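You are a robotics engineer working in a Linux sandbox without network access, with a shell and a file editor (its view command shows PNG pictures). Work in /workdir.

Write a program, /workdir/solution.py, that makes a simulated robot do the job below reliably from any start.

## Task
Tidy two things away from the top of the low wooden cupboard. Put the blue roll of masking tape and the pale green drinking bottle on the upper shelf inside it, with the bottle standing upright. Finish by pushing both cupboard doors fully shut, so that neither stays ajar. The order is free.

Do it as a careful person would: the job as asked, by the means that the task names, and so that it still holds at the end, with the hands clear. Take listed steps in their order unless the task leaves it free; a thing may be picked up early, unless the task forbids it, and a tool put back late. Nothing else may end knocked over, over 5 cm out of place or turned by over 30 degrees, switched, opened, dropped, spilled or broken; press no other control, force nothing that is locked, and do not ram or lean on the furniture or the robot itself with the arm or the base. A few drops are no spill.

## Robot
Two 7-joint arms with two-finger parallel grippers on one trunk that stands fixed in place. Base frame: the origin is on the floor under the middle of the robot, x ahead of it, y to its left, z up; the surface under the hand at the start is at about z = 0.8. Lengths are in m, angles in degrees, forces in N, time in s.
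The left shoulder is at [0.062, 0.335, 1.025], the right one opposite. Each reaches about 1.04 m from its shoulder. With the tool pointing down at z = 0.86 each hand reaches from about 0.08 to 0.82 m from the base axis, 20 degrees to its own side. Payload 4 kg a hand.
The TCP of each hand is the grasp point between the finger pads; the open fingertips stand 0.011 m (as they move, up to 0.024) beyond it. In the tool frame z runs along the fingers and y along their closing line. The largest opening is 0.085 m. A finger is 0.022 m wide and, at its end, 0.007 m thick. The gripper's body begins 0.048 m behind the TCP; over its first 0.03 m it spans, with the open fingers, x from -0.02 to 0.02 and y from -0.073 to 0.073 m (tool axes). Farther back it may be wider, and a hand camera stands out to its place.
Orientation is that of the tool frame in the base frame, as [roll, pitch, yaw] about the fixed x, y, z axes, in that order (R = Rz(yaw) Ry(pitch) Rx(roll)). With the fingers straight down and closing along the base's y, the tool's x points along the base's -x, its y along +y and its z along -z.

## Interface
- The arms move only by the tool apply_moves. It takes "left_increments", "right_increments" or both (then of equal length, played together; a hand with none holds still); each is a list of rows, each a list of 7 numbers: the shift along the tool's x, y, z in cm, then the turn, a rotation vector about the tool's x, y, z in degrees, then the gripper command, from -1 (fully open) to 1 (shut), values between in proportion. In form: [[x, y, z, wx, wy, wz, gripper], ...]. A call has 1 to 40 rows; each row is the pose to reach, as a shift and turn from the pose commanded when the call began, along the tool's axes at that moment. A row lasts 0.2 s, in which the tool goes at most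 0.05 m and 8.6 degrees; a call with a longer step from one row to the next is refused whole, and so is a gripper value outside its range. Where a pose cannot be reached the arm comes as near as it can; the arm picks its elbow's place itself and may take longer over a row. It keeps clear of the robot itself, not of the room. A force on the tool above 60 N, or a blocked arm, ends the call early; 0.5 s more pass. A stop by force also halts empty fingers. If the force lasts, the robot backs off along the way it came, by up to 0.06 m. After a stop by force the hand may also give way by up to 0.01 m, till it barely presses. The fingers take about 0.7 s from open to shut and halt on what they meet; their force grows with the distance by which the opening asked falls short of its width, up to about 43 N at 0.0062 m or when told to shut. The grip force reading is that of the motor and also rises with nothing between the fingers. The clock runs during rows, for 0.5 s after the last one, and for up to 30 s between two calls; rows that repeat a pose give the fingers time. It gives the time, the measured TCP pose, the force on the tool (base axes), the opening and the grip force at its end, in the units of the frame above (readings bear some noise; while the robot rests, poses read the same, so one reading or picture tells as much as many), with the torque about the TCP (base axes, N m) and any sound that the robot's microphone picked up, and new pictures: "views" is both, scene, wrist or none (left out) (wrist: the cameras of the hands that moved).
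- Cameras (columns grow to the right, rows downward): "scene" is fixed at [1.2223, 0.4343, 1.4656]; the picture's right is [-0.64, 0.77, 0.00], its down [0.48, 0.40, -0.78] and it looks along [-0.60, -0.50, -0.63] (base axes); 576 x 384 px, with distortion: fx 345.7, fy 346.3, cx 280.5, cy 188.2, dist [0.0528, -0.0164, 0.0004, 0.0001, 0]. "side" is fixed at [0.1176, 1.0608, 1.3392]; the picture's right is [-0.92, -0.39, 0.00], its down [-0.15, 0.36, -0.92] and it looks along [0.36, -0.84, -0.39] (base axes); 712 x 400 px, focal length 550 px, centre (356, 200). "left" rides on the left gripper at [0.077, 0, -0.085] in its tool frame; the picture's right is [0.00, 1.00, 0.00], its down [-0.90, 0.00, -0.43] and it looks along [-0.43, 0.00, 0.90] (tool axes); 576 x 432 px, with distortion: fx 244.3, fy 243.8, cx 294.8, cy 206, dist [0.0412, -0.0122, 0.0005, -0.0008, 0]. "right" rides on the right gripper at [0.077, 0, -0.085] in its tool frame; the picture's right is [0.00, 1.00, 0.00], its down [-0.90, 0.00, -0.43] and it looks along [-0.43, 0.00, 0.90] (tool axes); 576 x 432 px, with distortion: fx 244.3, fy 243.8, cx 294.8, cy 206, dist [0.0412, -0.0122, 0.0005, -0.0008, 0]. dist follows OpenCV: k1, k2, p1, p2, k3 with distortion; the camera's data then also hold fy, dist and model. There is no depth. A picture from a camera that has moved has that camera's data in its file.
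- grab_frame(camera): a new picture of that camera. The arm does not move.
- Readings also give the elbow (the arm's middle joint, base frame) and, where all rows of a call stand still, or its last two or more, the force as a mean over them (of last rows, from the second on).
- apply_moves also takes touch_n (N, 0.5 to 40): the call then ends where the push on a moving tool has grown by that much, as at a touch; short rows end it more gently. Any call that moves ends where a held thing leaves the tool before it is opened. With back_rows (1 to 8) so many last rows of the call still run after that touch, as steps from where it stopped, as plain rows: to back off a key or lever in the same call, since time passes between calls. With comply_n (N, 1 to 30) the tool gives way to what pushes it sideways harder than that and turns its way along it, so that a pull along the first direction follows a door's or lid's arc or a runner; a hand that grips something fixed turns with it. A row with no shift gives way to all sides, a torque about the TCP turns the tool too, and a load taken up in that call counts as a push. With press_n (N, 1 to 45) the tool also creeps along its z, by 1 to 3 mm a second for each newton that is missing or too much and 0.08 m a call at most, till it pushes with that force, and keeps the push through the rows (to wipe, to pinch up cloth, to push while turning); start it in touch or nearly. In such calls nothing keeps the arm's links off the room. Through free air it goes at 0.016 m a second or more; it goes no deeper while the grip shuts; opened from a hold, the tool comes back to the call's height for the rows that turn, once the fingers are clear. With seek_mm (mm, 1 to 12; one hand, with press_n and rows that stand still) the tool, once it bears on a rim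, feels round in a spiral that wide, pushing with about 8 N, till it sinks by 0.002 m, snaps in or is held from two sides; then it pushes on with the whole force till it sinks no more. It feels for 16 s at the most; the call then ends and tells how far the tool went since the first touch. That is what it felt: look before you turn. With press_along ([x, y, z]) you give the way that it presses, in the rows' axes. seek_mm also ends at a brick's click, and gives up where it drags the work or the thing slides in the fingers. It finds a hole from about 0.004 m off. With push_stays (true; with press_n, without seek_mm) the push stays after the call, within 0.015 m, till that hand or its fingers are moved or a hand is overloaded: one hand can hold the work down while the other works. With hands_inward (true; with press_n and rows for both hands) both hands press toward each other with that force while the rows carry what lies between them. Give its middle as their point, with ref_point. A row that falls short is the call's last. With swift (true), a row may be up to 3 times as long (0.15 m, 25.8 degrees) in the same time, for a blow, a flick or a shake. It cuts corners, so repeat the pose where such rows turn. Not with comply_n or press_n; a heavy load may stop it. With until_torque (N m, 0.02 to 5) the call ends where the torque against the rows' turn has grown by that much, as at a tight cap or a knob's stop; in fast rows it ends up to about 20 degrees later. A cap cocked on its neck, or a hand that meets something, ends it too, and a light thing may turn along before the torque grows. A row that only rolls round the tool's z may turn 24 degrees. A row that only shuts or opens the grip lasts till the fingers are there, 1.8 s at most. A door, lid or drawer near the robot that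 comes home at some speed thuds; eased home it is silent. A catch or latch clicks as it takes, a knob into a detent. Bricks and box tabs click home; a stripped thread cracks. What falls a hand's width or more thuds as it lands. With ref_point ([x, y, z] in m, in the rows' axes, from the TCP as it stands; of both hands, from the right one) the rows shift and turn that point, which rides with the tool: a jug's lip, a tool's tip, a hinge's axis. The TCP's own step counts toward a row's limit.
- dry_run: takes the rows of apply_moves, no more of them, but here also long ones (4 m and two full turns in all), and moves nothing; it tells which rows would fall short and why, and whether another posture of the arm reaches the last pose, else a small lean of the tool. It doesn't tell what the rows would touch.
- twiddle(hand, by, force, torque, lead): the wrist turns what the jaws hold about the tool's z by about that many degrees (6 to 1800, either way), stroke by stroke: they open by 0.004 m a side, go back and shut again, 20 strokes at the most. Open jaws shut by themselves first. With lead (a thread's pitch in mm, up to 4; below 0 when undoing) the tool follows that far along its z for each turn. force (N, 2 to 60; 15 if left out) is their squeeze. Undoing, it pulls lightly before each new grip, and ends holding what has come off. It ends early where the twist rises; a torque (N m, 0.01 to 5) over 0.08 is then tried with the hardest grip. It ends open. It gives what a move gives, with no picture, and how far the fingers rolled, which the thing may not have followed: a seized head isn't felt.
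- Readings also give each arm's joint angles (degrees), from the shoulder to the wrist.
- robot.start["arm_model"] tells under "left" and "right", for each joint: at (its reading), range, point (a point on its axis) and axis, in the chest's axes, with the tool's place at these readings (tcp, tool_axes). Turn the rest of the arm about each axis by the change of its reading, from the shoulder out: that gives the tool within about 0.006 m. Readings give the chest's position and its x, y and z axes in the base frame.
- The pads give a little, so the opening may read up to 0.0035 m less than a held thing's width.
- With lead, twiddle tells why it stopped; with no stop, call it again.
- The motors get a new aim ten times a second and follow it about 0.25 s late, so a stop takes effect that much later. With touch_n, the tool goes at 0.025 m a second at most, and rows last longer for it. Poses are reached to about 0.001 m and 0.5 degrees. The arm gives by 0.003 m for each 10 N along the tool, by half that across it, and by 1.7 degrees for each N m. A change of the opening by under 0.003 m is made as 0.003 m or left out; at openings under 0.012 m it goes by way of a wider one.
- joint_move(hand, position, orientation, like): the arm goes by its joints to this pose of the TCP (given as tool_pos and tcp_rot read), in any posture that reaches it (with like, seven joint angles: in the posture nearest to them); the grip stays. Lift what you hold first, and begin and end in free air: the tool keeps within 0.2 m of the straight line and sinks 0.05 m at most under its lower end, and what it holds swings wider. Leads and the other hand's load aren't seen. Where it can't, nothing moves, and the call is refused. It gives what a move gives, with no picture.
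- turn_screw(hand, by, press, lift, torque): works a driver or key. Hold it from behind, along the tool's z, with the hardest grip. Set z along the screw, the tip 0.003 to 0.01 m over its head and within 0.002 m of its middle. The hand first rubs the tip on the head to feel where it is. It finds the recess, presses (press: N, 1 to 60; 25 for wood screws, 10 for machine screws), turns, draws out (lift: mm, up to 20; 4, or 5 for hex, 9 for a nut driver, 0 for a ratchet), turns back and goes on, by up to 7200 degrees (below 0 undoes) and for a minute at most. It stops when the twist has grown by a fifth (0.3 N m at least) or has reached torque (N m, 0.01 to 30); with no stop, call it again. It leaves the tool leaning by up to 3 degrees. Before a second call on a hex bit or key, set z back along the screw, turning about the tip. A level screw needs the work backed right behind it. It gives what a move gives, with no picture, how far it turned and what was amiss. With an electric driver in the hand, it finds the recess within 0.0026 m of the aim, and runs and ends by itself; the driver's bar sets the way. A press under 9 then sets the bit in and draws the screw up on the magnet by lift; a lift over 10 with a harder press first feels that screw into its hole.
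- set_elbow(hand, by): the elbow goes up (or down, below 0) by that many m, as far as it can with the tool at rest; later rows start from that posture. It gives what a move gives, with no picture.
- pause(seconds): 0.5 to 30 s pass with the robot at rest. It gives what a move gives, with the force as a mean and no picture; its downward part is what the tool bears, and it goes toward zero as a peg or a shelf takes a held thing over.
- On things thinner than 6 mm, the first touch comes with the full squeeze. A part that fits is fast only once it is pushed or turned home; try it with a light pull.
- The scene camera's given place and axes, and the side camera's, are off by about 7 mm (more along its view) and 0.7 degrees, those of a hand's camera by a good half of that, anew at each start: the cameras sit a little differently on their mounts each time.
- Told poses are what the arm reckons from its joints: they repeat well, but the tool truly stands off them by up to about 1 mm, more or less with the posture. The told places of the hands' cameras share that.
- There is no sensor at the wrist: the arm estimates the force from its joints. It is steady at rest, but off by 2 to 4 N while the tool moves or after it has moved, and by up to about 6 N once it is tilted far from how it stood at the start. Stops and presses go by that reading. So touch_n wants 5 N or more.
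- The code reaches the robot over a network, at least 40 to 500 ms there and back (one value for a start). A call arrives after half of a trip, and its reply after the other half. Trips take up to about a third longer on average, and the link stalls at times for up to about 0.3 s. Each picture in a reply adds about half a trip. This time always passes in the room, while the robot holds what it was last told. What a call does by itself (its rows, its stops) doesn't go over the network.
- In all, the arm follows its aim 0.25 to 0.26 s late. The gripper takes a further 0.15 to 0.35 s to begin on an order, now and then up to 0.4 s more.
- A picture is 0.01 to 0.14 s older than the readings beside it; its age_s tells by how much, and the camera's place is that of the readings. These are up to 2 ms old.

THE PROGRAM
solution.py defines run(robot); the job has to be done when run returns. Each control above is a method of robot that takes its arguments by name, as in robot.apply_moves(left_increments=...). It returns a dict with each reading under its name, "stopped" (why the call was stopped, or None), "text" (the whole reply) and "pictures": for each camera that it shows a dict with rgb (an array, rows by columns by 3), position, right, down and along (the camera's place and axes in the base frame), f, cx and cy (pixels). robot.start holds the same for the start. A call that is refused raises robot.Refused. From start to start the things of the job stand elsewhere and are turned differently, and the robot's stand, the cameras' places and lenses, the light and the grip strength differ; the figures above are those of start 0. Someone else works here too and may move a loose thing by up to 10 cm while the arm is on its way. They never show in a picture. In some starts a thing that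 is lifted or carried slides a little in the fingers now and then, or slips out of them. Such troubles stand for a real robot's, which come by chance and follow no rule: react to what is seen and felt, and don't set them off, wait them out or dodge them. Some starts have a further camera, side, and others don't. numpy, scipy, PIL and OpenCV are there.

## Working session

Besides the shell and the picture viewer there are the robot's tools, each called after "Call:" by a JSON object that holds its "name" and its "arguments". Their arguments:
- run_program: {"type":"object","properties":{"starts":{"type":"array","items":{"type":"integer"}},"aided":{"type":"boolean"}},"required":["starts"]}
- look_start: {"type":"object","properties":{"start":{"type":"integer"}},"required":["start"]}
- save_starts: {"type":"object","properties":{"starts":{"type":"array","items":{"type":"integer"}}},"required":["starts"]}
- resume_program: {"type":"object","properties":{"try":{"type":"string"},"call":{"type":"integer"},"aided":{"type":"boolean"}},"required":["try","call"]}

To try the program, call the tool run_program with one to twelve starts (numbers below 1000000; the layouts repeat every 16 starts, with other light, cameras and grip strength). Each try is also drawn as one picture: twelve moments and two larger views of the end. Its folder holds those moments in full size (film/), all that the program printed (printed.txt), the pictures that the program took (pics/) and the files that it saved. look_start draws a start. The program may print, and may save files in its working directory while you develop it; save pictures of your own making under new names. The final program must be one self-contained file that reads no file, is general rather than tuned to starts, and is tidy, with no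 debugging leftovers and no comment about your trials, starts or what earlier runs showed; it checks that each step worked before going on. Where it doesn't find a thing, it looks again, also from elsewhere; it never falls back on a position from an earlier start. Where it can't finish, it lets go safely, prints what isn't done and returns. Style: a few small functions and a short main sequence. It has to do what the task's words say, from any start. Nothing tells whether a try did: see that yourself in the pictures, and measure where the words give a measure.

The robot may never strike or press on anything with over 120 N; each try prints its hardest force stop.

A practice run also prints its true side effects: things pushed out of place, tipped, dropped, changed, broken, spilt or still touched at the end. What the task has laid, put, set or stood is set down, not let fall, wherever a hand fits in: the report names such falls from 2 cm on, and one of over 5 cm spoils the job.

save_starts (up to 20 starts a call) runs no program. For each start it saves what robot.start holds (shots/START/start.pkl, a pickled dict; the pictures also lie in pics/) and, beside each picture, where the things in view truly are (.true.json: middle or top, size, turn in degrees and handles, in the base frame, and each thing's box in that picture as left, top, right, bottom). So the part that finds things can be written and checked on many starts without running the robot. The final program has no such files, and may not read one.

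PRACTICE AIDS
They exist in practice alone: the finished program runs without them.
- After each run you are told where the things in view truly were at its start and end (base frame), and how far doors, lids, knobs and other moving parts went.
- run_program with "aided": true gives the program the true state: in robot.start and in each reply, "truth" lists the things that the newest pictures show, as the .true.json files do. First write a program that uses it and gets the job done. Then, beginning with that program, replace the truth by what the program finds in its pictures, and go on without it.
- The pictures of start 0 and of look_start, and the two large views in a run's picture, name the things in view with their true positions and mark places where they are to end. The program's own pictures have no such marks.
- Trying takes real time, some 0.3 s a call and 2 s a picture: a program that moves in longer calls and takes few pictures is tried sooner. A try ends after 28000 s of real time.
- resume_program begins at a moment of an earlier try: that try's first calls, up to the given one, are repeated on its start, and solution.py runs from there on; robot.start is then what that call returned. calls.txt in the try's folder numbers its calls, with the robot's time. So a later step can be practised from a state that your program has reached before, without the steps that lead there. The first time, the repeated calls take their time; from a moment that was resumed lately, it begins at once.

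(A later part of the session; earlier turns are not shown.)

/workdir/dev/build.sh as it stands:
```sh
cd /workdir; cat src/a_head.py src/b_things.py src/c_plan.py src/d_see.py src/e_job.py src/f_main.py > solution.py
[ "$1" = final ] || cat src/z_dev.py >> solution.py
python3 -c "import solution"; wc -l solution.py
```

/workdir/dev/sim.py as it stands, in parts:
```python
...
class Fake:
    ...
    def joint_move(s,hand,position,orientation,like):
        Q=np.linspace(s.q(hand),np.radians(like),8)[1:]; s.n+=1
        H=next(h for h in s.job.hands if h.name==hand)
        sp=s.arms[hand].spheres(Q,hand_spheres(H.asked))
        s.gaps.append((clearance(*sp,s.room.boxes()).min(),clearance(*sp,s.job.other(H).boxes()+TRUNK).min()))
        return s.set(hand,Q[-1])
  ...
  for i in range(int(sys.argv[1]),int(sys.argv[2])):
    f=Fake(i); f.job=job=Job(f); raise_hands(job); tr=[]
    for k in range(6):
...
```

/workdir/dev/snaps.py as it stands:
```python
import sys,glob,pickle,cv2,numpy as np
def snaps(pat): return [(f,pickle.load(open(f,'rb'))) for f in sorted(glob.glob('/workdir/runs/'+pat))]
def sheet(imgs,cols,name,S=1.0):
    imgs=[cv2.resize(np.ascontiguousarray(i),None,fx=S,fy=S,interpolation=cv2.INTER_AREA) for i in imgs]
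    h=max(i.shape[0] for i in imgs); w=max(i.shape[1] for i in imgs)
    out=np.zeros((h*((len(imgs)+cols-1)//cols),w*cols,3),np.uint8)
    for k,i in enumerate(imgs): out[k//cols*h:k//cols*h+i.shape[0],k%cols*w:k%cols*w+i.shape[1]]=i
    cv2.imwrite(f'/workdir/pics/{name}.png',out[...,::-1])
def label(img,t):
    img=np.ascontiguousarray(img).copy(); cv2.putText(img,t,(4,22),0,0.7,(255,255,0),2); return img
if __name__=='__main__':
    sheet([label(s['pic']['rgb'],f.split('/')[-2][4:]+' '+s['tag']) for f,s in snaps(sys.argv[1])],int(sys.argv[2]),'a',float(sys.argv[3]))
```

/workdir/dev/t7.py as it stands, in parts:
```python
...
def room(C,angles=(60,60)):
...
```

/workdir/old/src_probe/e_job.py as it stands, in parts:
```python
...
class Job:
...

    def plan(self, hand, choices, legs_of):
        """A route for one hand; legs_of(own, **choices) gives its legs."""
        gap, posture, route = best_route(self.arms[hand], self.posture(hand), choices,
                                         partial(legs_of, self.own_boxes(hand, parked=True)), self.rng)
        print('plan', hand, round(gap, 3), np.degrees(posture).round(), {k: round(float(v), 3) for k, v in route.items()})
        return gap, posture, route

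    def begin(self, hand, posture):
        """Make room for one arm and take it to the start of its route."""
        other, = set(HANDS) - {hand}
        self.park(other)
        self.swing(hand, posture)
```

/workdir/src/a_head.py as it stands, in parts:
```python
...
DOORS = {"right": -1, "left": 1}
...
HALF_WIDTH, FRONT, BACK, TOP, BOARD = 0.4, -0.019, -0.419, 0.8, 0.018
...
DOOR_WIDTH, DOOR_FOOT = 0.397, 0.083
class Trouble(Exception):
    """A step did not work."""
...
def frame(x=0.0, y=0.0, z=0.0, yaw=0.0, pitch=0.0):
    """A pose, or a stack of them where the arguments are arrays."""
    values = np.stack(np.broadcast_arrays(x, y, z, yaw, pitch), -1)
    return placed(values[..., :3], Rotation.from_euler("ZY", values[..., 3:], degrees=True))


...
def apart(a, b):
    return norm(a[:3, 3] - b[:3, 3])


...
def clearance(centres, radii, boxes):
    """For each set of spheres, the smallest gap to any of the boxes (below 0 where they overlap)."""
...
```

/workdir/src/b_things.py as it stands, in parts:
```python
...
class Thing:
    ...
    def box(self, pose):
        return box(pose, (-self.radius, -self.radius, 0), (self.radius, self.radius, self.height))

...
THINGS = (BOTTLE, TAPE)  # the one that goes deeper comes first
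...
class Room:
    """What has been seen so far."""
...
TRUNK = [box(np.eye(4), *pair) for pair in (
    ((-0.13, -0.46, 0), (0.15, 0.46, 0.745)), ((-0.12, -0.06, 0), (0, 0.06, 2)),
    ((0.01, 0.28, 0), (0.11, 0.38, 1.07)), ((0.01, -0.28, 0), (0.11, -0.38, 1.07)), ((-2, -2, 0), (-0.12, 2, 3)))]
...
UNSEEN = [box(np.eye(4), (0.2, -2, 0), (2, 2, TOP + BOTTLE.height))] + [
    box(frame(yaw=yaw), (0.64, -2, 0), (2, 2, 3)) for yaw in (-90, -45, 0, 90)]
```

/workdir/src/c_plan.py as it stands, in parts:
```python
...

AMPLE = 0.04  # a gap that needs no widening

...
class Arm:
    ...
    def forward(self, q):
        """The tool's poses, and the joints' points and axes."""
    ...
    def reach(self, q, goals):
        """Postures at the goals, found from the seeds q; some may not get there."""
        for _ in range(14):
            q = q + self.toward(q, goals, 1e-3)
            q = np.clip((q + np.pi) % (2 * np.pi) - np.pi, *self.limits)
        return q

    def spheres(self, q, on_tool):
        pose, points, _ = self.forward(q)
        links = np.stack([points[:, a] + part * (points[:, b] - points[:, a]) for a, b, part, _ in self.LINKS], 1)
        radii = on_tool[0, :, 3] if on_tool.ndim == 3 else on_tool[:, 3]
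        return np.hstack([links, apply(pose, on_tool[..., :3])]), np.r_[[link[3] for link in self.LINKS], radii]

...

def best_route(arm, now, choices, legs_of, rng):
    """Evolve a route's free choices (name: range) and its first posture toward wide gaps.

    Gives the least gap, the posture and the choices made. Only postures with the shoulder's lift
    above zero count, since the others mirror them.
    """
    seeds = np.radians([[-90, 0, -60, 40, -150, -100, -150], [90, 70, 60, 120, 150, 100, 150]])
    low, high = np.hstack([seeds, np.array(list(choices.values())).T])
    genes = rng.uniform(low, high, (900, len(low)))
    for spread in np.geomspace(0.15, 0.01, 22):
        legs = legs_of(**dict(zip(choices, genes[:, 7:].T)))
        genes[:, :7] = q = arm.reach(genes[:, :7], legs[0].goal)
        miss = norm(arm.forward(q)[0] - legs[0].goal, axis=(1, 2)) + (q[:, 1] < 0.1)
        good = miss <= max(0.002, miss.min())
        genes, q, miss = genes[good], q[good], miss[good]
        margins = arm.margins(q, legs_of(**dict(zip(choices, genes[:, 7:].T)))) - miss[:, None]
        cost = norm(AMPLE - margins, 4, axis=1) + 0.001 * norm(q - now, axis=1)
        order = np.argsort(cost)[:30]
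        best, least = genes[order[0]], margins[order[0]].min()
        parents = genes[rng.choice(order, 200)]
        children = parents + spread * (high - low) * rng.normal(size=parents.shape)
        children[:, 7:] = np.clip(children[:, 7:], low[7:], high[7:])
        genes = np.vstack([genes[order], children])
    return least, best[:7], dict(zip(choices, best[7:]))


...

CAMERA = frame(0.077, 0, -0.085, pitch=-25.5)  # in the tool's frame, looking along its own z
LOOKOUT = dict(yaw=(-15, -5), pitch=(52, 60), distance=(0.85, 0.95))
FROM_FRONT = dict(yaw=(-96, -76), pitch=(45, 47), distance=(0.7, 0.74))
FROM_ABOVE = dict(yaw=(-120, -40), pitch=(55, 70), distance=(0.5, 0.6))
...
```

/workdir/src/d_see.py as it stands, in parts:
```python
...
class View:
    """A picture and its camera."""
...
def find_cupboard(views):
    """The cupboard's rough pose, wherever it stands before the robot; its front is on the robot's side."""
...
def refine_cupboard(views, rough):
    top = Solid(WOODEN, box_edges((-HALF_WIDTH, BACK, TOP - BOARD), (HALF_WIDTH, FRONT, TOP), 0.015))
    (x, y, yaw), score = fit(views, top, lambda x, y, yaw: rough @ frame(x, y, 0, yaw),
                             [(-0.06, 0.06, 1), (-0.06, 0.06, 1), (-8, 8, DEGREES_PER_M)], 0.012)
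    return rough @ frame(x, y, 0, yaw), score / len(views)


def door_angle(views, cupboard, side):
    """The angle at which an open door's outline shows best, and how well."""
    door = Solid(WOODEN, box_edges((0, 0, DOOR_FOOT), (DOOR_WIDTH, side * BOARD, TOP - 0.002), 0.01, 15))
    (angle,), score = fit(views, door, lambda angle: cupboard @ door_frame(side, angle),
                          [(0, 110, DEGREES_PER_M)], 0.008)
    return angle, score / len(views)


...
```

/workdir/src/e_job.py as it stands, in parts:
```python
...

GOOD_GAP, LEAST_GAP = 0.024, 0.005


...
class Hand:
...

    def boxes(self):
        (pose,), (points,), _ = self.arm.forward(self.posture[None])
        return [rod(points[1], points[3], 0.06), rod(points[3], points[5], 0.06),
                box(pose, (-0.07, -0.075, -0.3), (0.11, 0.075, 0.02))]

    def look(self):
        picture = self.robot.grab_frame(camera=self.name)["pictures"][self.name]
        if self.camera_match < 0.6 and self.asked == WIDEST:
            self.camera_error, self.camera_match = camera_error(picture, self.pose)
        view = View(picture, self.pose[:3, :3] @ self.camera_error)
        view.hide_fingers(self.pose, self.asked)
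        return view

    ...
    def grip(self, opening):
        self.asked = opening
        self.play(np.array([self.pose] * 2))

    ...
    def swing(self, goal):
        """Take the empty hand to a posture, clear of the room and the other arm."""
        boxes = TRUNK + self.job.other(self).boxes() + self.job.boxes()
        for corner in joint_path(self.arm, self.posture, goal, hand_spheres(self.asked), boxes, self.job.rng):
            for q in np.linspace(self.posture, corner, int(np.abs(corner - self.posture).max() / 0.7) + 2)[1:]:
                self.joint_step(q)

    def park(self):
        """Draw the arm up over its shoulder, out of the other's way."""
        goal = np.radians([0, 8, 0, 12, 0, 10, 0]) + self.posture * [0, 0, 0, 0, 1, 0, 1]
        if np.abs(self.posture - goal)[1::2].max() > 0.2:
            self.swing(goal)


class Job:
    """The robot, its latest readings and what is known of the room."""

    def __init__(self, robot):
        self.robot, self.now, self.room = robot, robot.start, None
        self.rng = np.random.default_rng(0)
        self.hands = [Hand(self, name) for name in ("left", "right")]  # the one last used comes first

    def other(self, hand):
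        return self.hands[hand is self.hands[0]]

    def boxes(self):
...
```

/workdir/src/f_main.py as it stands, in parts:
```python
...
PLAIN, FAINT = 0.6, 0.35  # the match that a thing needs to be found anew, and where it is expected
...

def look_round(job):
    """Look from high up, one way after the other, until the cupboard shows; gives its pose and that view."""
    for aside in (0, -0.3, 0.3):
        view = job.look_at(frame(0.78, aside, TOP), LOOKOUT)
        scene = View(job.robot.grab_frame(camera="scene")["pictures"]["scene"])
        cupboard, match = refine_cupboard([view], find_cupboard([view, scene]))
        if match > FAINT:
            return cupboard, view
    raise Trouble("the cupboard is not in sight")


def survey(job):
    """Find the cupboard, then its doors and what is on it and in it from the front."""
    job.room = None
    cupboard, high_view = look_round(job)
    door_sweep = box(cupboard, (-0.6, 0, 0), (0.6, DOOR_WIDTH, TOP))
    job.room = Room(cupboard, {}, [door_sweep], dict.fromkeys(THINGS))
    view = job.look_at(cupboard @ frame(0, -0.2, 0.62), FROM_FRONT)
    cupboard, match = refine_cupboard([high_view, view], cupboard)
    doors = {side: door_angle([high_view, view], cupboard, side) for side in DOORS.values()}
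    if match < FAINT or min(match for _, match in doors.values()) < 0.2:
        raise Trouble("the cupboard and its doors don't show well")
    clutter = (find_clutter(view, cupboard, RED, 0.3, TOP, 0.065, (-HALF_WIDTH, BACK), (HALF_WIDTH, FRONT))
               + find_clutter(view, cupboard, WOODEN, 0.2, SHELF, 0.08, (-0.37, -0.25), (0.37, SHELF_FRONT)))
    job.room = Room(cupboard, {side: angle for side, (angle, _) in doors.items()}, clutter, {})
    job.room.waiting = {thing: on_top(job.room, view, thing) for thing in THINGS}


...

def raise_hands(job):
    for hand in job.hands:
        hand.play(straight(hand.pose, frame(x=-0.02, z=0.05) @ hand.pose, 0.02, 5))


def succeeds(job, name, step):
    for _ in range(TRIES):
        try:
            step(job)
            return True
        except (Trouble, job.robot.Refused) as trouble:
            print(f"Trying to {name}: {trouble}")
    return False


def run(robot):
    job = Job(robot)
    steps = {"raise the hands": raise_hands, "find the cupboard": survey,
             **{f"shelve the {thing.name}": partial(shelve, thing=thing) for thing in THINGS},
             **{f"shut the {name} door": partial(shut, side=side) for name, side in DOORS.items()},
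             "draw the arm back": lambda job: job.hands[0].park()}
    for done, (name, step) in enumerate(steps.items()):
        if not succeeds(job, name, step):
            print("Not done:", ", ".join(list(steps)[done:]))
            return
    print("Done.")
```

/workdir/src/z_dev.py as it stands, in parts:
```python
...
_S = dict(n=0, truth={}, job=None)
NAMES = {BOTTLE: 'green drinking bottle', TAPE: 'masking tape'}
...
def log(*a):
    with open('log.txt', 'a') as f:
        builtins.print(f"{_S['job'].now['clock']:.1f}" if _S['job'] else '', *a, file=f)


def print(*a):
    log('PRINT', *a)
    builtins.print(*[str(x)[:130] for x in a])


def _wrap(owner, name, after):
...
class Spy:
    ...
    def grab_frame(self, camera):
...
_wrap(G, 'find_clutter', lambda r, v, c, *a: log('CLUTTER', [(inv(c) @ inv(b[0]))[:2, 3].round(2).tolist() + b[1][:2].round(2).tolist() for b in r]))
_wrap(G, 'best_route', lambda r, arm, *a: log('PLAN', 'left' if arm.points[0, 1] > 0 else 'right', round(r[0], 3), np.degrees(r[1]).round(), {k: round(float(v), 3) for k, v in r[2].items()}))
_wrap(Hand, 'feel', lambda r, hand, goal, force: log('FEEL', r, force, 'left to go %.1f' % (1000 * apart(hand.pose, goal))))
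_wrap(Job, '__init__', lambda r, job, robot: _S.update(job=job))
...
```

View /workdir/pics/a.png

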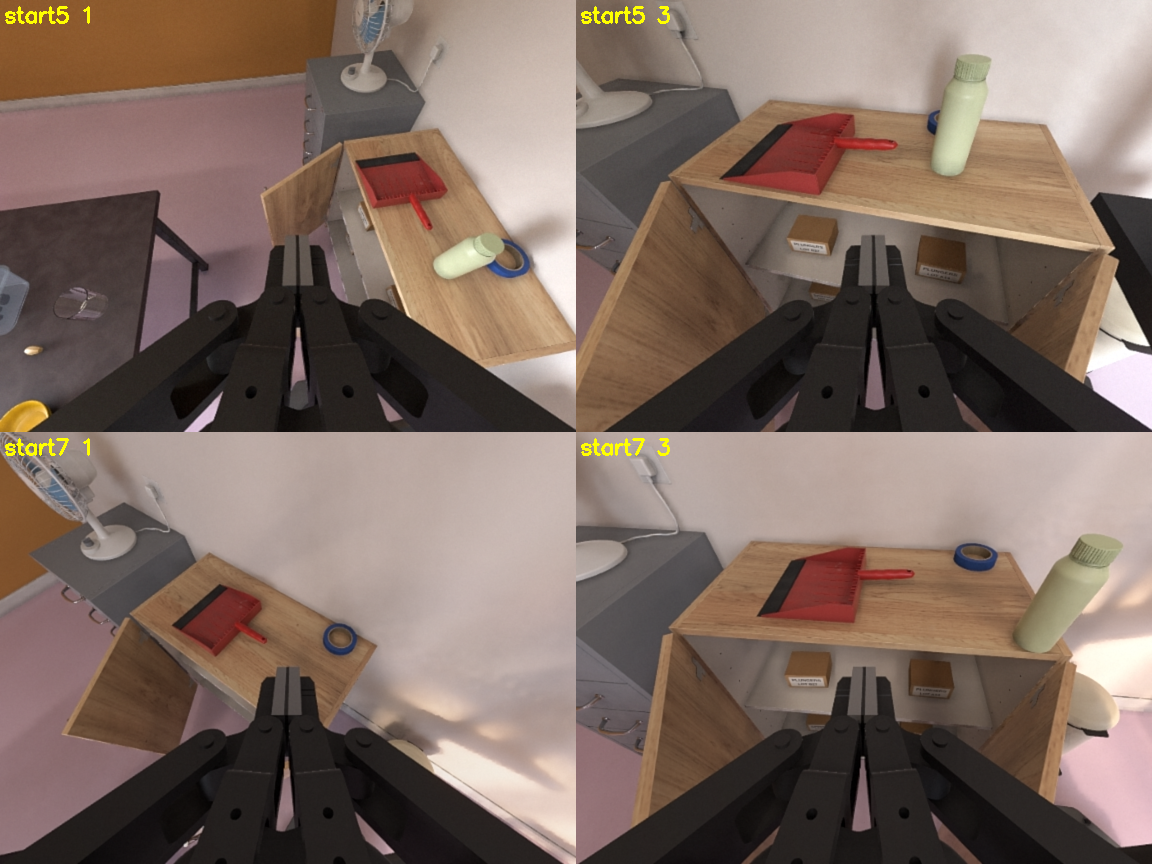

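```bash
cd /workdir && cat > dev/ed.py <<'E'
def sub(p,a,b):
    s=open(p).read(); assert s.count(a)==1,(p,a,s.count(a)); open(p,'w').write(s.replace(a,b))
def between(p,a,b,new):
    s=open(p).read(); i=s.index(a); j=s.index(b,i) if b else len(s); open(p,'w').write(s[:i]+new+s[j:])
E
python3 - <<'E'
exec(open('dev/ed.py').read())
p='src/c_plan.py'
between(p,'def best_route(','CAMERA = ','''def evolve(genes, judge, spread, rounds, rng):
    """Breed rows of numbers toward a low cost; judge gives the rows that count, mended, and their costs."""
    for share in np.geomspace(1, 0.07, rounds):
        genes, costs = judge(genes)
        elite = genes[np.argsort(costs)[:30]]
        parents = rng.choice(elite, 200)
        genes = np.vstack([elite, parents + share * spread * rng.normal(size=parents.shape)])
    return genes[0]


def best_route(arm, now, choices, legs_of, rng):
    """A first posture and the free choices (name: range) that give a route wide gaps."""
    seeds = np.radians([[-90, 0, -60, 40, -150, -100, -150], [90, 70, 60, 120, 150, 100, 150]])
    low, high = np.hstack([seeds, np.transpose(list(choices.values()))])

    def judge(genes):
        picks = np.clip(genes, low, high)[:, 7:]
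        goals = legs_of(**dict(zip(choices, picks.T)))[0].goal
        q = arm.reach(genes[:, :7], goals)
        mirrored = q[:, 1] < 0.1  # such postures only repeat others, with two joints half a turn round
        miss = norm(arm.forward(q)[0] - goals, axis=(1, 2)) + mirrored
        q, picks, miss = (values[miss <= max(0.002, miss.min())] for values in (q, picks, miss))
        margins = arm.margins(q, legs_of(**dict(zip(choices, picks.T))))
        return np.hstack([q, picks]), norm(AMPLE - margins, 4, axis=1) + miss + 0.001 * norm(q - now, axis=1)

    best = evolve(rng.uniform(low, high, (900, len(low))), judge, 0.15 * (high - low), 22, rng)
    return best[:7], dict(zip(choices, best[7:]))


def least_gap(arm, posture, route, legs_of):
    legs = legs_of(**{name: np.array([value]) for name, value in route.items()})
    return arm.margins(posture[None], legs).min()


def joint_path(arm, start, goal, on_tool, boxes, rng):
    """Three postures, the last of them the goal, that lead there from the start on a short and clear way."""

    def trace(vias):
        corners = np.broadcast_arrays(start, vias[:, :7], vias[:, 7:], goal)
        paths = np.vstack([np.linspace(a, b, 9) for a, b in zip(corners, corners[1:])])
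        gaps = np.array([clearance(*arm.spheres(q, on_tool), boxes) for q in paths])
        return gaps, norm(np.diff(paths, axis=0), axis=2).sum(0)

    def judge(vias):
        vias = np.clip(vias, *np.tile(arm.limits + [[0.1], [-0.1]], 2))
        gaps, length = trace(vias)
        return vias, norm(np.maximum(2 * AMPLE - gaps, 0), 4, axis=0) + 0.015 * length

    direct = np.linspace(start, goal, 4)[1:3].ravel()
    vias = evolve(direct + np.linspace(0, 0.9, 400)[:, None] * rng.normal(size=(400, 14)), judge, 0.3, 10, rng)
    gaps = trace(vias[None])[0][:, 0]
    if gaps.min() < min(LEAST_GAP, gaps[0] - 0.002, gaps[-1] - 0.002):
        raise Trouble("there is no clear way for the arm")
    return vias[:7], vias[7:], goal


''')
sub(p,"AMPLE = 0.04  # a gap that needs no widening","AMPLE, GOOD_GAP, LEAST_GAP = 0.04, 0.024, 0.005  # gaps between the arm and the room")
sub(p,"LOOKOUT = dict(yaw=(-15, -5), pitch=(52, 60), distance=(0.85, 0.95))\n","")
p='src/e_job.py'
sub(p,"GOOD_GAP, LEAST_GAP = 0.024, 0.005\n","HOME = np.radians([0, -3, 0, 58, 0, 103, 165])  # the hand high before its shoulder, its camera looking ahead\n")
sub(p,'''    def boxes(self):
        (pose,), (points,), _ = self.arm.forward(self.posture[None])''','''    def boxes(self, posture):
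        (pose,), (points,), _ = self.arm.forward(posture[None])''')
between(p,'        boxes = TRUNK + self.job.other','        for corner in','''        other = self.job.other(self)
        boxes = TRUNK + other.boxes(other.posture) + (self.job.room.boxes() if self.job.room else UNSEEN)
''')
between(p,'    def park(self):','\n\n\nclass Job','''    def go_home(self, roll=HOME[6]):
        goal = np.append(HOME[:6], np.copysign(roll, self.posture[6]))
        if norm(self.pose - self.arm.forward(goal[None])[0][0]) > 0.1:
            self.swing(goal)''')
between(p,'    def boxes(self):\n        return self.room',None,'''    def plan(self, hand, choices, legs_of):
        """A route for this hand while the other is at home: its least gap, hand, posture, choices and legs."""
        legs_of = partial(legs_of, TRUNK + self.other(hand).boxes(HOME))
        posture, route = best_route(hand.arm, hand.posture, choices, legs_of, self.rng)
        return least_gap(hand.arm, posture, route, legs_of), hand, posture, route, legs_of

    def begin(self, opening, choices, legs_of):
        """Take whichever hand has a good route to the start of it; gives the hand and the choices made."""
        plans = []
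        for hand in self.hands * 2:
            plans.append(self.plan(hand, choices, legs_of))
            if plans[-1][0] > GOOD_GAP:
                break
        gap, hand, posture, route, legs_of = max(plans, key=lambda plan: plan[0])
        if gap < LEAST_GAP:
            raise Trouble("neither arm has a clear route")
        self.hands = [hand, self.other(hand)]
        self.other(hand).go_home()
        hand.grip(opening)
        hand.swing(posture)
        if least_gap(hand.arm, hand.posture, route, legs_of) < gap / 2:
            raise Trouble(f"the {hand.name} arm did not get to its posture")
        return hand, route

    def look_at(self, aim, choices):
        hand, _ = self.begin(0, choices, partial(view_legs, aim, self.room.boxes()))
        return hand.look()
''')
p='src/f_main.py'
between(p,'def look_round(job):','    clutter = (','''def look_round(job):
    """Look with both hands from high up, turning them until the cupboard shows; gives its pose and the views."""
    for roll in np.radians([165, 130, 95]):
        for hand in job.hands:
            hand.grip(0)
            hand.go_home(roll)
        views = [hand.look() for hand in job.hands]
        scene = View(job.robot.grab_frame(camera="scene")["pictures"]["scene"])
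        cupboard, match = refine_cupboard(views, find_cupboard([scene, *views]))
        if match > FAINT:
            return cupboard, views
    raise Trouble("the cupboard is not in sight")


def survey(job):
    """Find the cupboard, then its doors and what is on it and in it from the front."""
    cupboard, views = look_round(job)
    door_sweep = box(cupboard, (-0.6, 0, 0), (0.6, DOOR_WIDTH, TOP))
    job.room = Room(cupboard, {}, [door_sweep], dict.fromkeys(THINGS))
    view = job.look_at(cupboard @ frame(0, -0.2, 0.62), FROM_FRONT)
    cupboard, match = refine_cupboard([view, *views], cupboard)
    doors = {side: door_angle([view, *views], cupboard, side) for side in DOORS.values()}
    if min(match, *(match for _, match in doors.values())) < FAINT:
        raise Trouble("the cupboard and its doors don't show well")
''')
between(p,'def raise_hands','def succeeds','')
sub(p,'"raise the hands": raise_hands, ','')
sub(p,'job.hands[0].park()','job.hands[0].go_home()')
sub('src/d_see.py','    return angle, score / len(views)','    return angle, score')
sub('src/z_dev.py',"""_wrap(G, 'best_route', lambda r, arm, *a: log('PLAN', 'left' if arm.points[0, 1] > 0 else 'right', round(r[0], 3), np.degrees(r[1]).round(), {k: round(float(v), 3) for k, v in r[2].items()}))""",
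"""_wrap(Job, 'plan', lambda r, *a: log('PLAN', r[1].name, round(r[0], 3), np.degrees(r[2]).round(), {k: round(float(v), 3) for k, v in r[3].items()}))""")
sub('dev/sim.py','s.job.other(H).boxes()','s.job.other(H).boxes(s.job.other(H).posture)')
between('dev/sim.py',"    f=Fake(i); f.job",None,'''    f=Fake(i); f.job=job=Job(f); out=[]; t0=time.time()
    def stage(name,fn):
        f.gaps=[]; f.n=0; tr=''
        for k in range(3):
            try: fn(); break
            except Trouble as e: tr+='!'+str(e)[:9]
        out.append(f"{name} {job.hands[0].name[0]} n{f.n} {(np.min(f.gaps,0)*1000).round() if f.gaps else None}{tr}")
    def home():
        for h in job.hands: h.grip(0); h.go_home()
    stage('home',home)
    job.room=Room(f.room.cupboard,{},[box(f.room.cupboard,(-0.6,0,0),(0.6,DOOR_WIDTH,TOP))],dict.fromkeys(THINGS))
    stage('view',lambda: job.look_at(f.room.cupboard@frame(0,-.2,.62),FROM_FRONT))
    print(i,*out,round(time.time()-t0),sep=' | ',flush=True)
''')
E
export OMP_NUM_THREADS=1; (python3 dev/sim.py 0 38 > /tmp/s1 2>&1 & python3 dev/sim.py 38 76 > /tmp/s2 2>&1; wait); paste /tmp/s1 /tmp/s2
```

```text
0 | home l n8 [41. 56.] | view l n4 [209.  56.] | 6	38 | home l n7 [28. 56.] | view l n4 [208.  56.] | 8
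1 | home l n8 [116.  46.] | view l n3 [227.  49.] | 6	39 | home l n6 [68. 61.] | view l n6 [221.  60.] | 7
2 | home l n7 [104.  53.] | view l n4 [189.  57.] | 6	40 | home l n10 [96. 49.] | view l n4 [235.  49.] | 7
3 | home l n6 [43. 64.] | view l n6 [218.  61.] | 6	41 | home l n6 [31. 59.] | view l n6 [216.  61.] | 7
4 | home l n7 [58. 54.] | view l n6 [221.  60.] | 3	42 | home l n7 [59. 75.] | view l n6 [215.  60.] | 5
5 | home l n7 [50. 54.] | view l n4 [209.  56.] | 3	43 | home l n7 [65. 73.] | view l n6 [217.  61.] | 3
6 | home l n7 [72. 62.] | view l n4 [209.  56.] | 4	44 | home l n6 [87. 70.] | view l n6 [220.  60.] | 4
7 | home l n7 [56. 70.] | view l n5 [221.  60.] | 7	45 | home l n8 [89. 61.] | view l n4 [208.  56.] | 4
8 | home l n6 [115.  70.] | view l n6 [220.  60.] | 5	46 | home l n7 [33. 63.] | view l n3 [206.  56.] | 3
9 | home l n6 [79. 63.] | view l n6 [218.  60.] | 3	47 | home l n9 [29. 52.] | view l n4 [208.  56.] | 3
10 | home l n7 [58. 73.] | view l n6 [221.  61.] | 3	48 | home l n6 [110.  66.] | view l n4 [208.  56.] | 3
11 | home l n6 [76. 71.] | view l n6 [217.  61.] | 3	49 | home l n7 [106.  76.] | view l n6 [220.  60.] | 3
12 | home l n6 [104.  69.] | view l n5 [218.  60.] | 3	50 | home l n8 [28. 61.] | view l n4 [189.  57.] | 3
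13 | home l n6 [47. 60.] | view l n4 [209.  56.] | 3	51 | home l n6 [95. 67.] | view l n6 [218.  60.] | 4
14 | home l n7 [104.  70.] | view l n4 [206.  56.] | 4	52 | home l n6 [71. 70.] | view l n5 [219.  60.] | 4
15 | home l n7 [120.  58.] | view l n4 [208.  56.] | 4	53 | home l n6 [106.  56.] | view l n4 [208.  56.] | 4
16 | home l n7 [97. 54.] | view l n4 [208.  56.] | 5	54 | home l n7 [97. 65.] | view l n4 [209.  56.] | 5
17 | home l n6 [116.  73.] | view l n6 [220.  60.] | 4	55 | home l n7 [83. 58.] | view l n3 [236.  49.] | 3
18 | home l n7 [113.  73.] | view l n4 [189.  57.] | 5	56 | home l n7 [97. 66.] | view l n6 [220.  60.] | 3
19 | home l n6 [92. 66.] | view l n6 [218.  60.] | 4	57 | home l n6 [95. 63.] | view l n5 [213.  60.] | 4
20 | home l n6 [72. 72.] | view l n6 [220.  60.] | 5	58 | home l n7 [58. 71.] | view l n6 [221.  60.] | 6
21 | home l n7 [23. 67.] | view l n4 [208.  56.] | 6	59 | home l n6 [84. 64.] | view l n6 [217.  61.] | 5
22 | home l n7 [28. 59.] | view l n4 [209.  56.] | 7	60 | home l n6 [71. 60.] | view l n6 [221.  60.] | 4
23 | home l n6 [65. 66.] | view l n6 [221.  60.] | 6	61 | home l n8 [46. 59.] | view l n3 [208.  56.] | 3
24 | home l n6 [108.  68.] | view l n5 [220.  60.] | 3	62 | home l n7 [98. 71.] | view l n3 [206.  56.] | 3
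25 | home l n6 [32. 75.] | view l n6 [218.  60.] | 4	63 | home l n7 [42. 54.] | view l n4 [208.  56.] | 7
26 | home l n6 [72. 74.] | view l n6 [220.  60.] | 4	64 | home l n8 [92. 64.] | view l n4 [209.  56.] | 5
27 | home l n8 [63. 69.] | view l n6 [217.  61.] | 3	65 | home l n6 [114.  69.] | view l n6 [220.  60.] | 4
28 | home l n6 [73. 66.] | view l n5 [221.  60.] | 4	66 | home l n7 [27. 64.] | view l n3 [189.  57.] | 3
29 | home l n8 [42. 58.] | view l n3 [208.  56.] | 4	67 | home l n6 [85. 65.] | view l n5 [218.  61.] | 4
30 | home l n7 [39. 63.] | view l n4 [206.  56.] | 5	68 | home l n8 [56. 72.] | view l n6 [217.  60.] | 4
31 | home l n6 [58. 53.] | view l n3 [208.  56.] | 4	69 | home l n6 [100.  58.] | view l n4 [209.  56.] | 6
32 | home l n7 [107.  49.] | view l n4 [208.  56.] | 4	70 | home l n7 [105.  62.] | view l n4 [208.  56.] | 6
33 | home l n7 [105.  73.] | view l n5 [220.  60.] | 3	71 | home l n6 [40. 66.] | view l n6 [220.  60.] | 6
34 | home l n7 [26. 62.] | view l n3 [189.  57.] | 4	72 | home l n7 [96. 56.] | view l n5 [220.  60.] | 5
35 | home l n7 [21. 72.] | view l n6 [218.  61.] | 5	73 | home l n6 [54. 67.] | view l n6 [218.  61.] | 3
36 | home l n7 [57. 77.] | view l n5 [221.  60.] | 3	74 | home l n8 [58. 63.] | view l n5 [220.  60.] | 3
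37 | home l n6 [76. 62.] | view l n4 [208.  56.] | 3	75 | home l n6 [76. 57.] | view l n5 [217.  61.] | 3
```

```bash
cd /workdir && python3 - <<'E'
exec(open('dev/ed.py').read())
sub('src/z_dev.py',"_wrap(Hand, 'feel', lambda r, hand, goal, force: log('FEEL', r, force, 'left to go %.1f' % (1000 * apart(hand.pose, goal))))",
"""def _feel(r, hand, goal, force):
    if force == 7 and _S['C'] is not None:
        hand.robot.grab_frame(camera=hand.name)
    log('FEEL', r, force, 'left to go %.1f' % (1000 * apart(hand.pose, goal)), {k[:5]: (v['foot_top_z'][0], v.get('tilt')) for k, v in _S['truth'].items() if k in NAMES.values()} if force == 7 else '')
_wrap(Hand, 'feel', _feel)""")
E
sh dev/build.sh
cat > dev/rep.py <<'E'
import sys,glob,re,numpy as np
for d in sorted(glob.glob('/workdir/runs/'+sys.argv[1]+'*/log.txt'),key=lambda f:(f.split('/')[-2][:3],int(f.split('start')[1].split('/')[0]))):
    L=open(d).read().split('\n'); g=lambda k:[l.split(k,1)[1].strip() for l in L if k in l]
    th=[l.split() for l in g(' THING ')]
    near=[t for t in th if t[1]=='shift']
    print(d.split('/')[-2][4:],'cup',[x.replace('score ','') for x in g(' CUPBOARD ')],'door',[' '.join(x.split()[2:]) for x in g(' DOOR ')])
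    print('    plan',*[x.split()[0][0]+'%.0f'%(1000*float(x.split()[1])) for x in g(' PLAN ')],'| wide',*[t[3]+'/'+t[5] for t in th if t[1]=='wide'],'| near',*[t[2]+'/'+t[4][2:]+'/'+t[6] for t in near],
          '| feel',*[x.split()[5]+('' if x.startswith('True') else '!') for x in g(' FEEL ')],'| ref',len(g('REFUSED')),'big',len(g('BIGDQ')),'cpu',*g(' CPU '),'click',len(g('click')),'thud',len(g('thud')))
    for x in g(' PRINT '):
        if x!='Done.': print('    !!',x[:150])
E
```

```text
991 solution.py
```

Call:
{"name": "run_program", "arguments": {"starts": [7,9,10,12,0,2], "aided": true}}

```text
start 7: the program ran to its end; ended at 361 s after 127 calls; force stops 0; side effects: none; picture: runs/016_start7/film.png
truly, at the start (base frame, m): masking tape middle [0.746, -0.156, 0.812], turned 38.0 degrees; top store cupboard shelf top [0.845, 0.145, 0.449], turned -135.0 degrees; green drinking bottle middle [0.491, 0.025, 0.899], turned 23.0 degrees; left store cupboard door middle [0.778, 0.624, 0.441], turned to 60.0 degrees (shut 0.0, open 108.0); right store cupboard door middle [0.367, 0.211, 0.441], turned to 60.0 degrees (shut 0.0, open 108.0)
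truly, at the end (base frame, m): masking tape middle [0.8, 0.249, 0.461], turned 53.0 degrees; top store cupboard shelf top [0.845, 0.145, 0.449], turned -135.0 degrees; green drinking bottle middle [0.82, 0.108, 0.548], turned 66.0 degrees; left store cupboard door middle [0.839, 0.433, 0.441], turned to -0.0 degrees (shut 0.0, open 108.0); right store cupboard door middle [0.557, 0.151, 0.441], turned to -0.0 degrees (shut 0.0, open 108.0)
truly, parts that move: left store cupboard door turns from 0 (shut) to 108 (open) degrees: 60 at the start, -0 to 60 on the way, -0 at the end; right store cupboard door turns from 0 (shut) to 108 (open) degrees: 60 at the start, 0 to 60 on the way, -0 at the end
Trying to shelve the tape: stopped in row 11 (left hand): the held thing left the tool; the commanded pose is now the measured one
Done.

start 9: the program ran to its end; ended at 379 s after 129 calls; force stops 0; side effects: none; picture: runs/016_start9/film.png
truly, at the start (base frame, m): masking tape middle [0.692, -0.061, 0.812], turned -83.0 degrees; top store cupboard shelf top [0.845, 0.216, 0.449], turned -135.0 degrees; green drinking bottle middle [0.626, 0.218, 0.899], turned -48.0 degrees; left store cupboard door middle [0.779, 0.694, 0.441], turned to 60.0 degrees (shut 0.0, open 108.0); right store cupboard door middle [0.367, 0.282, 0.441], turned to 60.0 degrees (shut 0.0, open 108.0); bottle cap middle [0.627, 0.218, 0.99], turned -48.0 degrees
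truly, at the end (base frame, m): masking tape middle [0.79, 0.31, 0.461], turned -85.0 degrees; top store cupboard shelf top [0.845, 0.216, 0.449], turned -135.0 degrees; green drinking bottle middle [0.824, 0.166, 0.548], turned -28.0 degrees; left store cupboard door middle [0.839, 0.504, 0.441], turned to -0.0 degrees (shut 0.0, open 108.0); right store cupboard door middle [0.557, 0.222, 0.441], turned to -0.0 degrees (shut 0.0, open 108.0)
truly, parts that move: left store cupboard door turns from 0 (shut) to 108 (open) degrees: 60 at the start, -0 to 60 on the way, -0 at the end; right store cupboard door turns from 0 (shut) to 108 (open) degrees: 60 at the start, 0 to 60 on the way, -0 at the end
Trying to shelve the tape: the tape is no longer where it was
Done.

start 10: the program ran to its end; ended at 316 s after 115 calls; force stops 0; side effects: none; picture: runs/016_start10/film.png
truly, at the start (base frame, m): masking tape middle [0.779, -0.068, 0.812], turned -24.0 degrees; top store cupboard shelf top [0.845, 0.145, 0.449], turned -135.0 degrees; green drinking bottle middle [0.624, 0.161, 0.899], turned 121.0 degrees; left store cupboard door middle [0.778, 0.624, 0.441], turned to 60.0 degrees (shut 0.0, open 108.0); right store cupboard door middle [0.367, 0.211, 0.441], turned to 60.0 degrees (shut 0.0, open 108.0)
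truly, at the end (base frame, m): masking tape middle [0.802, 0.251, 0.461], turned 26.0 degrees; top store cupboard shelf top [0.845, 0.145, 0.449], turned -135.0 degrees; green drinking bottle middle [0.818, 0.115, 0.548], turned 146.0 degrees; left store cupboard door middle [0.839, 0.433, 0.441], turned to -0.0 degrees (shut 0.0, open 108.0); right store cupboard door middle [0.557, 0.151, 0.441], turned to -0.0 degrees (shut 0.0, open 108.0)
truly, parts that move: left store cupboard door turns from 0 (shut) to 108 (open) degrees: 60 at the start, -0 to 60 on the way, -0 at the end; right store cupboard door turns from 0 (shut) to 108 (open) degrees: 60 at the start, 0 to 60 on the way, -0 at the end
Done.

start 12: the program ran to its end; ended at 288 s after 105 calls; force stops 0; side effects: none; picture: runs/016_start12/film.png
truly, at the start (base frame, m): masking tape middle [0.584, -0.072, 0.812], turned 38.0 degrees; top store cupboard shelf top [0.845, 0.145, 0.449], turned -135.0 degrees; green drinking bottle middle [0.649, 0.058, 0.899], turned 115.0 degrees; left store cupboard door middle [0.779, 0.623, 0.441], turned to 60.0 degrees (shut 0.0, open 108.0); right store cupboard door middle [0.367, 0.211, 0.441], turned to 60.0 degrees (shut 0.0, open 108.0); bottle cap middle [0.649, 0.058, 0.99], turned 115.0 degrees
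truly, at the end (base frame, m): masking tape middle [0.798, 0.243, 0.461], turned 65.0 degrees; top store cupboard shelf top [0.845, 0.145, 0.449], turned -135.0 degrees; green drinking bottle middle [0.818, 0.103, 0.548], turned 147.0 degrees; left store cupboard door middle [0.839, 0.433, 0.441], turned to -0.0 degrees (shut 0.0, open 108.0); right store cupboard door middle [0.557, 0.151, 0.441], turned to -0.0 degrees (shut 0.0, open 108.0)
truly, parts that move: left store cupboard door turns from 0 (shut) to 108 (open) degrees: 60 at the start, -0 to 60 on the way, -0 at the end; right store cupboard door turns from 0 (shut) to 108 (open) degrees: 60 at the start, 0 to 60 on the way, -0 at the end
Done.

start 0: the program ran to its end; ended at 355 s after 124 calls; force stops 0; side effects: none; picture: runs/016_start0/film.png
truly, at the start (base frame, m): masking tape middle [0.409, -0.524, 0.812], turned 128.0 degrees; top store cupboard shelf top [0.65, -0.445, 0.449], turned 180.0 degrees; green drinking bottle middle [0.454, -0.302, 0.899], turned 149.0 degrees; left store cupboard door middle [0.941, -0.06, 0.441], turned to 60.0 degrees (shut 0.0, open 108.0); right store cupboard door middle [0.359, -0.06, 0.441], turned to 60.0 degrees (shut 0.0, open 108.0); bottle cap middle [0.454, -0.302, 0.99], turned 149.0 degrees
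truly, at the end (base frame, m): masking tape middle [0.692, -0.339, 0.461], turned -177.0 degrees; top store cupboard shelf top [0.65, -0.445, 0.449], turned 180.0 degrees; green drinking bottle middle [0.611, -0.447, 0.548], turned 132.0 degrees; left store cupboard door middle [0.849, -0.237, 0.441], turned to -0.0 degrees (shut 0.0, open 108.0); right store cupboard door middle [0.451, -0.237, 0.441], turned to -0.0 degrees (shut 0.0, open 108.0)
truly, parts that move: left store cupboard door turns from 0 (shut) to 108 (open) degrees: 60 at the start, -0 to 60 on the way, -0 at the end; right store cupboard door turns from 0 (shut) to 108 (open) degrees: 60 at the start, 0 to 60 on the way, -0 at the end
Done.

start 2: the program ran to its end; ended at 337 s after 110 calls; force stops 0; side effects: none; picture: runs/016_start2/film.png
truly, at the start (base frame, m): masking tape middle [0.427, -0.429, 0.812], turned -154.0 degrees; top store cupboard shelf top [0.7, -0.495, 0.449], turned 180.0 degrees; green drinking bottle middle [0.601, -0.479, 0.899], turned 15.0 degrees; left store cupboard door middle [0.991, -0.11, 0.441], turned to 60.0 degrees (shut 0.0, open 108.0); right store cupboard door middle [0.409, -0.11, 0.441], turned to 60.0 degrees (shut 0.0, open 108.0); bottle cap middle [0.601, -0.479, 0.99], turned 15.0 degrees
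truly, at the end (base frame, m): masking tape middle [0.742, -0.388, 0.461], turned -128.0 degrees; top store cupboard shelf top [0.7, -0.495, 0.449], turned 180.0 degrees; green drinking bottle middle [0.657, -0.496, 0.548], turned 8.0 degrees; left store cupboard door middle [0.899, -0.287, 0.441], turned to -0.0 degrees (shut 0.0, open 108.0); right store cupboard door middle [0.501, -0.287, 0.441], turned to -0.0 degrees (shut 0.0, open 108.0)
truly, parts that move: left store cupboard door turns from 0 (shut) to 108 (open) degrees: 60 at the start, -0 to 60 on the way, -0 at the end; right store cupboard door turns from 0 (shut) to 108 (open) degrees: 60 at the start, 0 to 60 on the way, -0 at the end
Done.
```

```bash
cd /workdir; python3 dev/rep.py 016; grep -B4 -A8 "held thing" runs/016_start7/log.txt | cut -c1-220 | head -40; grep -B12 -A3 "no longer" runs/016_start9/log.txt | cut -c1-200; grep FEEL runs/016_*/log.txt | grep " 7 " | cut -c1-150; python3 dev/snaps.py '016_start[790]/snap_00[1234]*' 4 .7
```

```text
start0 cup ['2 -11 -2 -0.6 0.60', '3 -0 -2 -0.7 0.66'] door ['60.0 0.61', '58.8 2.27', '60.4 0.69', '61.2 0.55']
    plan l40 l-37 r26 r-211 l40 l-20 r32 r38 r0 l16 r0 l16 | wide 0.81/2 0.47/7 0.93/5 | near 2/76/2 1/77/2 1/76/1 3/57/2 1/63/1 4/94/2 2/93/1 1/93/1 0/86/1 3/85/1 | feel 25.9 25.2 38.6 37.8 | ref 0 big 0 cpu 105 click 2 thud 0
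start2 cup ['2 10 -13 -0.7 0.61', '3 6 -2 -0.6 0.68'] door ['61.2 1.52', '59.4 2.18', '60.7 0.47', '59.2 0.58']
    plan l40 l-300 r33 r34 r40 r0 l15 r0 l14 | wide 0.74/3 0.96/5 | near 1/76/3 1/77/3 1/76/3 0/68/3 2/68/4 4/93/2 0/93/2 0/92/2 0/88/3 2/88/2 | feel 25.8 25.9 37.1 35.8 | ref 0 big 0 cpu 93 click 2 thud 0
start7 cup ['2 -9 -11 -0.0 0.55', '3 4 -5 0.3 0.62'] door ['61.9 1.64', '58.6 1.90', '60.2 0.74', '60.1 0.67']
    plan l40 l35 l36 l40 l37 l15 r31 r-300 l22 r-300 l22 | wide 0.81/6 0.83/8 0.37/1 0.96/6 | near 3/78/3 1/77/2 1/72/2 2/66/1 5/66/1 6/93/2 1/92/1 1/91/1 1/85/1 3/95/4 2/92/2 1/93/2 1/88/0 4/87/1 | feel 35.1 26.1 44.1 42.2 | ref 0 big 1 cpu 95 click 2 thud 0
    !! Trying to shelve the tape: stopped in row 11 (left hand): the held thing left the tool; the commanded pose is now the measured one
start9 cup ['2 1 9 -0.4 0.68', '3 -4 -4 0.1 0.70'] door ['57.6 1.03', '61.4 1.56', '60.1 0.74', '60.9 0.67']
    plan l40 l35 l40 l38 l38 l19 r25 r-300 l20 r-300 l20 | wide 0.75/3 0.57/8 0.91/7 0.89/1 | near 2/72/1 2/72/1 2/73/2 1/68/1 1/66/1 7/90/1 1/91/1 58/86/1 2/93/2 1/92/1 1/93/1 0/88/1 3/84/1 | feel 25.5 25.4 41.8 42.8 | ref 0 big 0 cpu 93 click 2 thud 0
    !! Trying to shelve the tape: the tape is no longer where it was
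start10 cup ['2 -11 -5 0.2 0.62', '3 1 -4 0.0 0.67'] door ['61.5 1.69', '59.8 1.94', '60.6 0.75', '61.1 0.64']
    plan l40 l35 l40 l31 l14 r32 r-300 l21 r-300 l21 | wide 0.77/2 0.35/8 0.84/8 | near 1/77/2 1/73/1 0/75/2 2/67/0 1/64/1 6/90/2 1/90/1 1/91/0 1/86/0 2/88/1 | feel 25.3 25.0 43.9 41.5 | ref 1 big 0 cpu 76 click 2 thud 0
start12 cup ['2 -12 -2 0.8 0.57', '3 -10 -2 0.6 0.62'] door ['59.1 1.11', '61.4 1.56', '58.2 0.62', '62.5 0.56']
    plan l40 l35 l37 l15 r33 r-300 l20 r-300 l21 | wide 0.81/2 0.94/1 | near 1/73/1 1/75/0 1/76/1 1/64/0 1/59/1 1/92/2 1/92/1 0/91/1 1/85/1 4/85/1 | feel 24.6 39.7 42.3 38.9 | ref 0 big 0 cpu 77 click 2 thud 0
147.5 snap 14 left {'masking ': ([0.746, -0.156, 0.812], 0), 'green dr': ([0.82, 0.108, 0.548], 0), 'left sto': ([0.778, 0.624, 0.441], 60.0), 'right st': ([0.367, 0.211, 0.441], 60.0)}
147.5 THING tape shift 1 score 0.85 err 1
147.5 left rows 2  p [0.7081, -0.1805, 0.8287] q [ 38.  61.   5.  60. -26.  25.  29.] F [1.6, 1.0, 2.2] op 0.0204  []
149.8 left rows 10  p [0.7083, -0.1821, 0.9186] q [ 41.  54.  11.  56. -25.  35.  24.] F [-0.5, -0.4, 0.1] op 0.0196  []
152.9 left rows 18  p [0.5872, 0.1016, 0.9209] q [-12.  37. -27.  97. -31.  35.  87.] F [2.5, -1.1, -1.1] op 0.0 stopped in row 11 (left hand): the held thing left the tool; the commanded pose is now the []
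155.8 left rows 11  p [0.7096, -0.1801, 0.9195] q [ 40.  54.   9.  55. -24.  35.  24.] F [1.9, 1.2, 0.3] op 0.0  []
159.6 left rows 2  p [0.7079, -0.181, 0.9188] q [ 40.  54.   9.  56. -24.  35.  24.] F [2.0, 0.3, 0.0] op 0.044  []
162.2 left rows 10  p [0.6574, -0.118, 1.0382] q [ 40.  37.  11.  67. -23.  41.  26.] F [-0.1, -0.2, 0.3] op 0.044  []
165.0 snap 15 left {'masking ': ([0.654, 0.06, 0.812], 0), 'green dr': ([0.82, 0.108, 0.548], 0), 'left sto': ([0.778, 0.624, 0.441], 60.0), 'right st': ([0.367, 0.211, 0.441], 60.0)}
165.0 THING tape wide score 0.37 err 1
165.0 PRINT Trying to shelve the tape: stopped in row 11 (left hand): the held thing left the tool; the commanded pose is now the measured one
165.0 PLAN left 0.04 [-49.  37.   5.  90. -67.  89. 130.] {'yaw': -96.0, 'pitch': 47.0, 'distance': 0.737}
165.0 left rows 2  p [0.6577, -0.1187, 1.0387] q [ 40.  37.  12.  67. -23.  41.  25.] F [0.7, 1.5, 1.1] op 0.0  []
168.3 left jm [  8.   7.   7.  70. -46.  65.  62.]  p [0.5826, 0.1068, 1.3456] q [  8.   7.   7.  71. -47.  65.  62.] F [0.8, -0.3, -0.6] op 0.0  []
172.3 left jm [ -5.   6.   4.  79. -55.  79.  91.]  p [0.5269, 0.151, 1.2971] q [ -1.   6.   9.  80. -56.  79.  91.] F [0.2, 0.1, 0.8] op 0.0  []
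174.8 left jm [-25.  22.   7.  85. -61.  84. 111.]  p [0.5862, 0.3274, 1.1659] q [-26.  22.   6.  85. -61.  84. 111.] F [1.0, -1.0, -0.3] op 0.0  []
176.8 left jm [-49.  37.   5.  90. -67.  89. 130.]  p [0.5531, 0.5073, 1.0563] q [-50.  38.   4.  90. -67.  89. 130.] F [2.6, 0.6, 0.4] op 0.0  []
178.9 snap 16 left {'masking ': ([0.654, 0.06, 0.812], 0), 'green dr': ([0.82, 0.108, 0.548], 0), 'left sto': ([0.778, 0.624, 0.441], 60.0), 'right st': ([0.367, 0.211, 0.441], 60.0)}
178.9 THING tape wide score 0.96 err 6
147.3 snap 12 left {'masking ': ([0.692, -0.061, 0.812], 0), 'green dr': ([0.824, 0.166, 0.548], 0), 'left sto': ([0.779, 0.694, 0.441], 60.0), 'right st': ([0.367, 0.282, 0.441], 60.0)}
147.3 THING tape shift 7 score 0.90 err 1
147.3 left rows 5  p [0.6446, -0.004, 0.9191] q [ 20.  50.  18.  72. 114. -68. -70.] F [2.5, 0.0, 1.5] op 0.0435  []
149.8 snap 13 left {'masking ': ([0.692, -0.061, 0.812], 0), 'green dr': ([0.824, 0.166, 0.548], 0), 'left sto': ([0.779, 0.694, 0.441], 60.0), 'right st': ([0.367, 0.282, 0.441], 60.0)}
149.8 THING tape shift 1 score 0.91 err 1
149.8 left rows 2  p [0.6451, -0.0267, 0.8736] q [ 22.  54.  17.  72. 112. -64. -68.] F [3.0, 1.0, 1.7] op 0.0435  []
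151.9 snap 14 left {'masking ': ([0.749, -0.057, 0.812], 0), 'green dr': ([0.824, 0.166, 0.548], 0), 'left sto': ([0.779, 0.694, 0.441], 60.0), 'right st': ([0.367, 0.282, 0.441], 60.0)}
151.9 THING tape shift 58 score 0.86 err 1
151.9 left rows 2  p [0.6447, -0.027, 0.874] q [ 22.  54.  17.  72. 112. -64. -68.] F [2.8, 1.2, 1.9] op 0.0435  []
153.9 left rows 12  p [0.6461, 0.0186, 1.0387] q [ 19.  43.  21.  63. 120. -80. -81.] F [1.5, 1.3, 1.4] op 0.0435  []
157.2 snap 15 left {'masking ': ([0.749, -0.057, 0.812], 0), 'green dr': ([0.824, 0.166, 0.548], 0), 'left sto': ([0.779, 0.694, 0.441], 60.0), 'right st': ([0.367, 0.282, 0.441], 60.0)}
157.2 THING tape wide score 0.89 err 1
157.2 PRINT Trying to shelve the tape: the tape is no longer where it was
157.2 PLAN left 0.038 [ 24.  30. -11.  84.  30.  29. -35.] {'pitch': 48.296, 'side': 0.614, 'pick_yaw': -63.231, 'high_x': 0.06, 'high_y': 0.071, 'high_yaw': -47.182, 'low_x': -0.017, 'low_y': 0.155, 
157.2 left rows 2  p [0.6459, 0.018, 1.0385] q [ 19.  43.  21.  63. 119. -80. -81.] F [2.1, 1.5, 1.5] op 0.0435  []
170.7 left jm [ 17.  24.  18.  64.  99. -58. -69.]  p [0.7042, 0.0214, 1.3671] q [ 17.  24.  18.  64.  99. -58. -69.] F [3.6, 4.5, 2.5] op 0.0435  []
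runs/016_start0/log.txt:119.7 FEEL True 7 left to go 25.9 {'maski': (0.8, 0), 'green': (0.449, 0)}
runs/016_start0/log.txt:237.7 FEEL True 7 left to go 25.2 {'maski': (0.449, 1), 'green': (0.449, 0)}
runs/016_start10/log.txt:96.1 FEEL True 7 left to go 25.3 {'maski': (0.8, 0), 'green': (0.449, 0)}
runs/016_start10/log.txt:170.8 FEEL True 7 left to go 25.0 {'maski': (0.449, 0), 'green': (0.449, 0)}
runs/016_start12/log.txt:90.5 FEEL True 7 left to go 24.6 {'maski': (0.8, 0), 'green': (0.449, 0)}
runs/016_start12/log.txt:147.5 FEEL True 7 left to go 39.7 {'maski': (0.446, 12), 'green': (0.449, 0)}
runs/016_start2/log.txt:129.7 FEEL True 7 left to go 25.8 {'maski': (0.8, 0), 'green': (0.449, 0)}
runs/016_start2/log.txt:193.9 FEEL True 7 left to go 25.9 {'maski': (0.449, 0), 'green': (0.449, 0)}
runs/016_start7/log.txt:102.0 FEEL True 7 left to go 35.1 {'maski': (0.8, 0), 'green': (0.448, 3)}
runs/016_start7/log.txt:228.8 FEEL True 7 left to go 26.1 {'maski': (0.449, 0), 'green': (0.449, 0)}
runs/016_start9/log.txt:102.0 FEEL True 7 left to go 25.5 {'maski': (0.8, 0), 'green': (0.449, 0)}
runs/016_start9/log.txt:214.2 FEEL True 7 left to go 25.4 {'maski': (0.449, 1), 'green': (0.449, 0)}
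```

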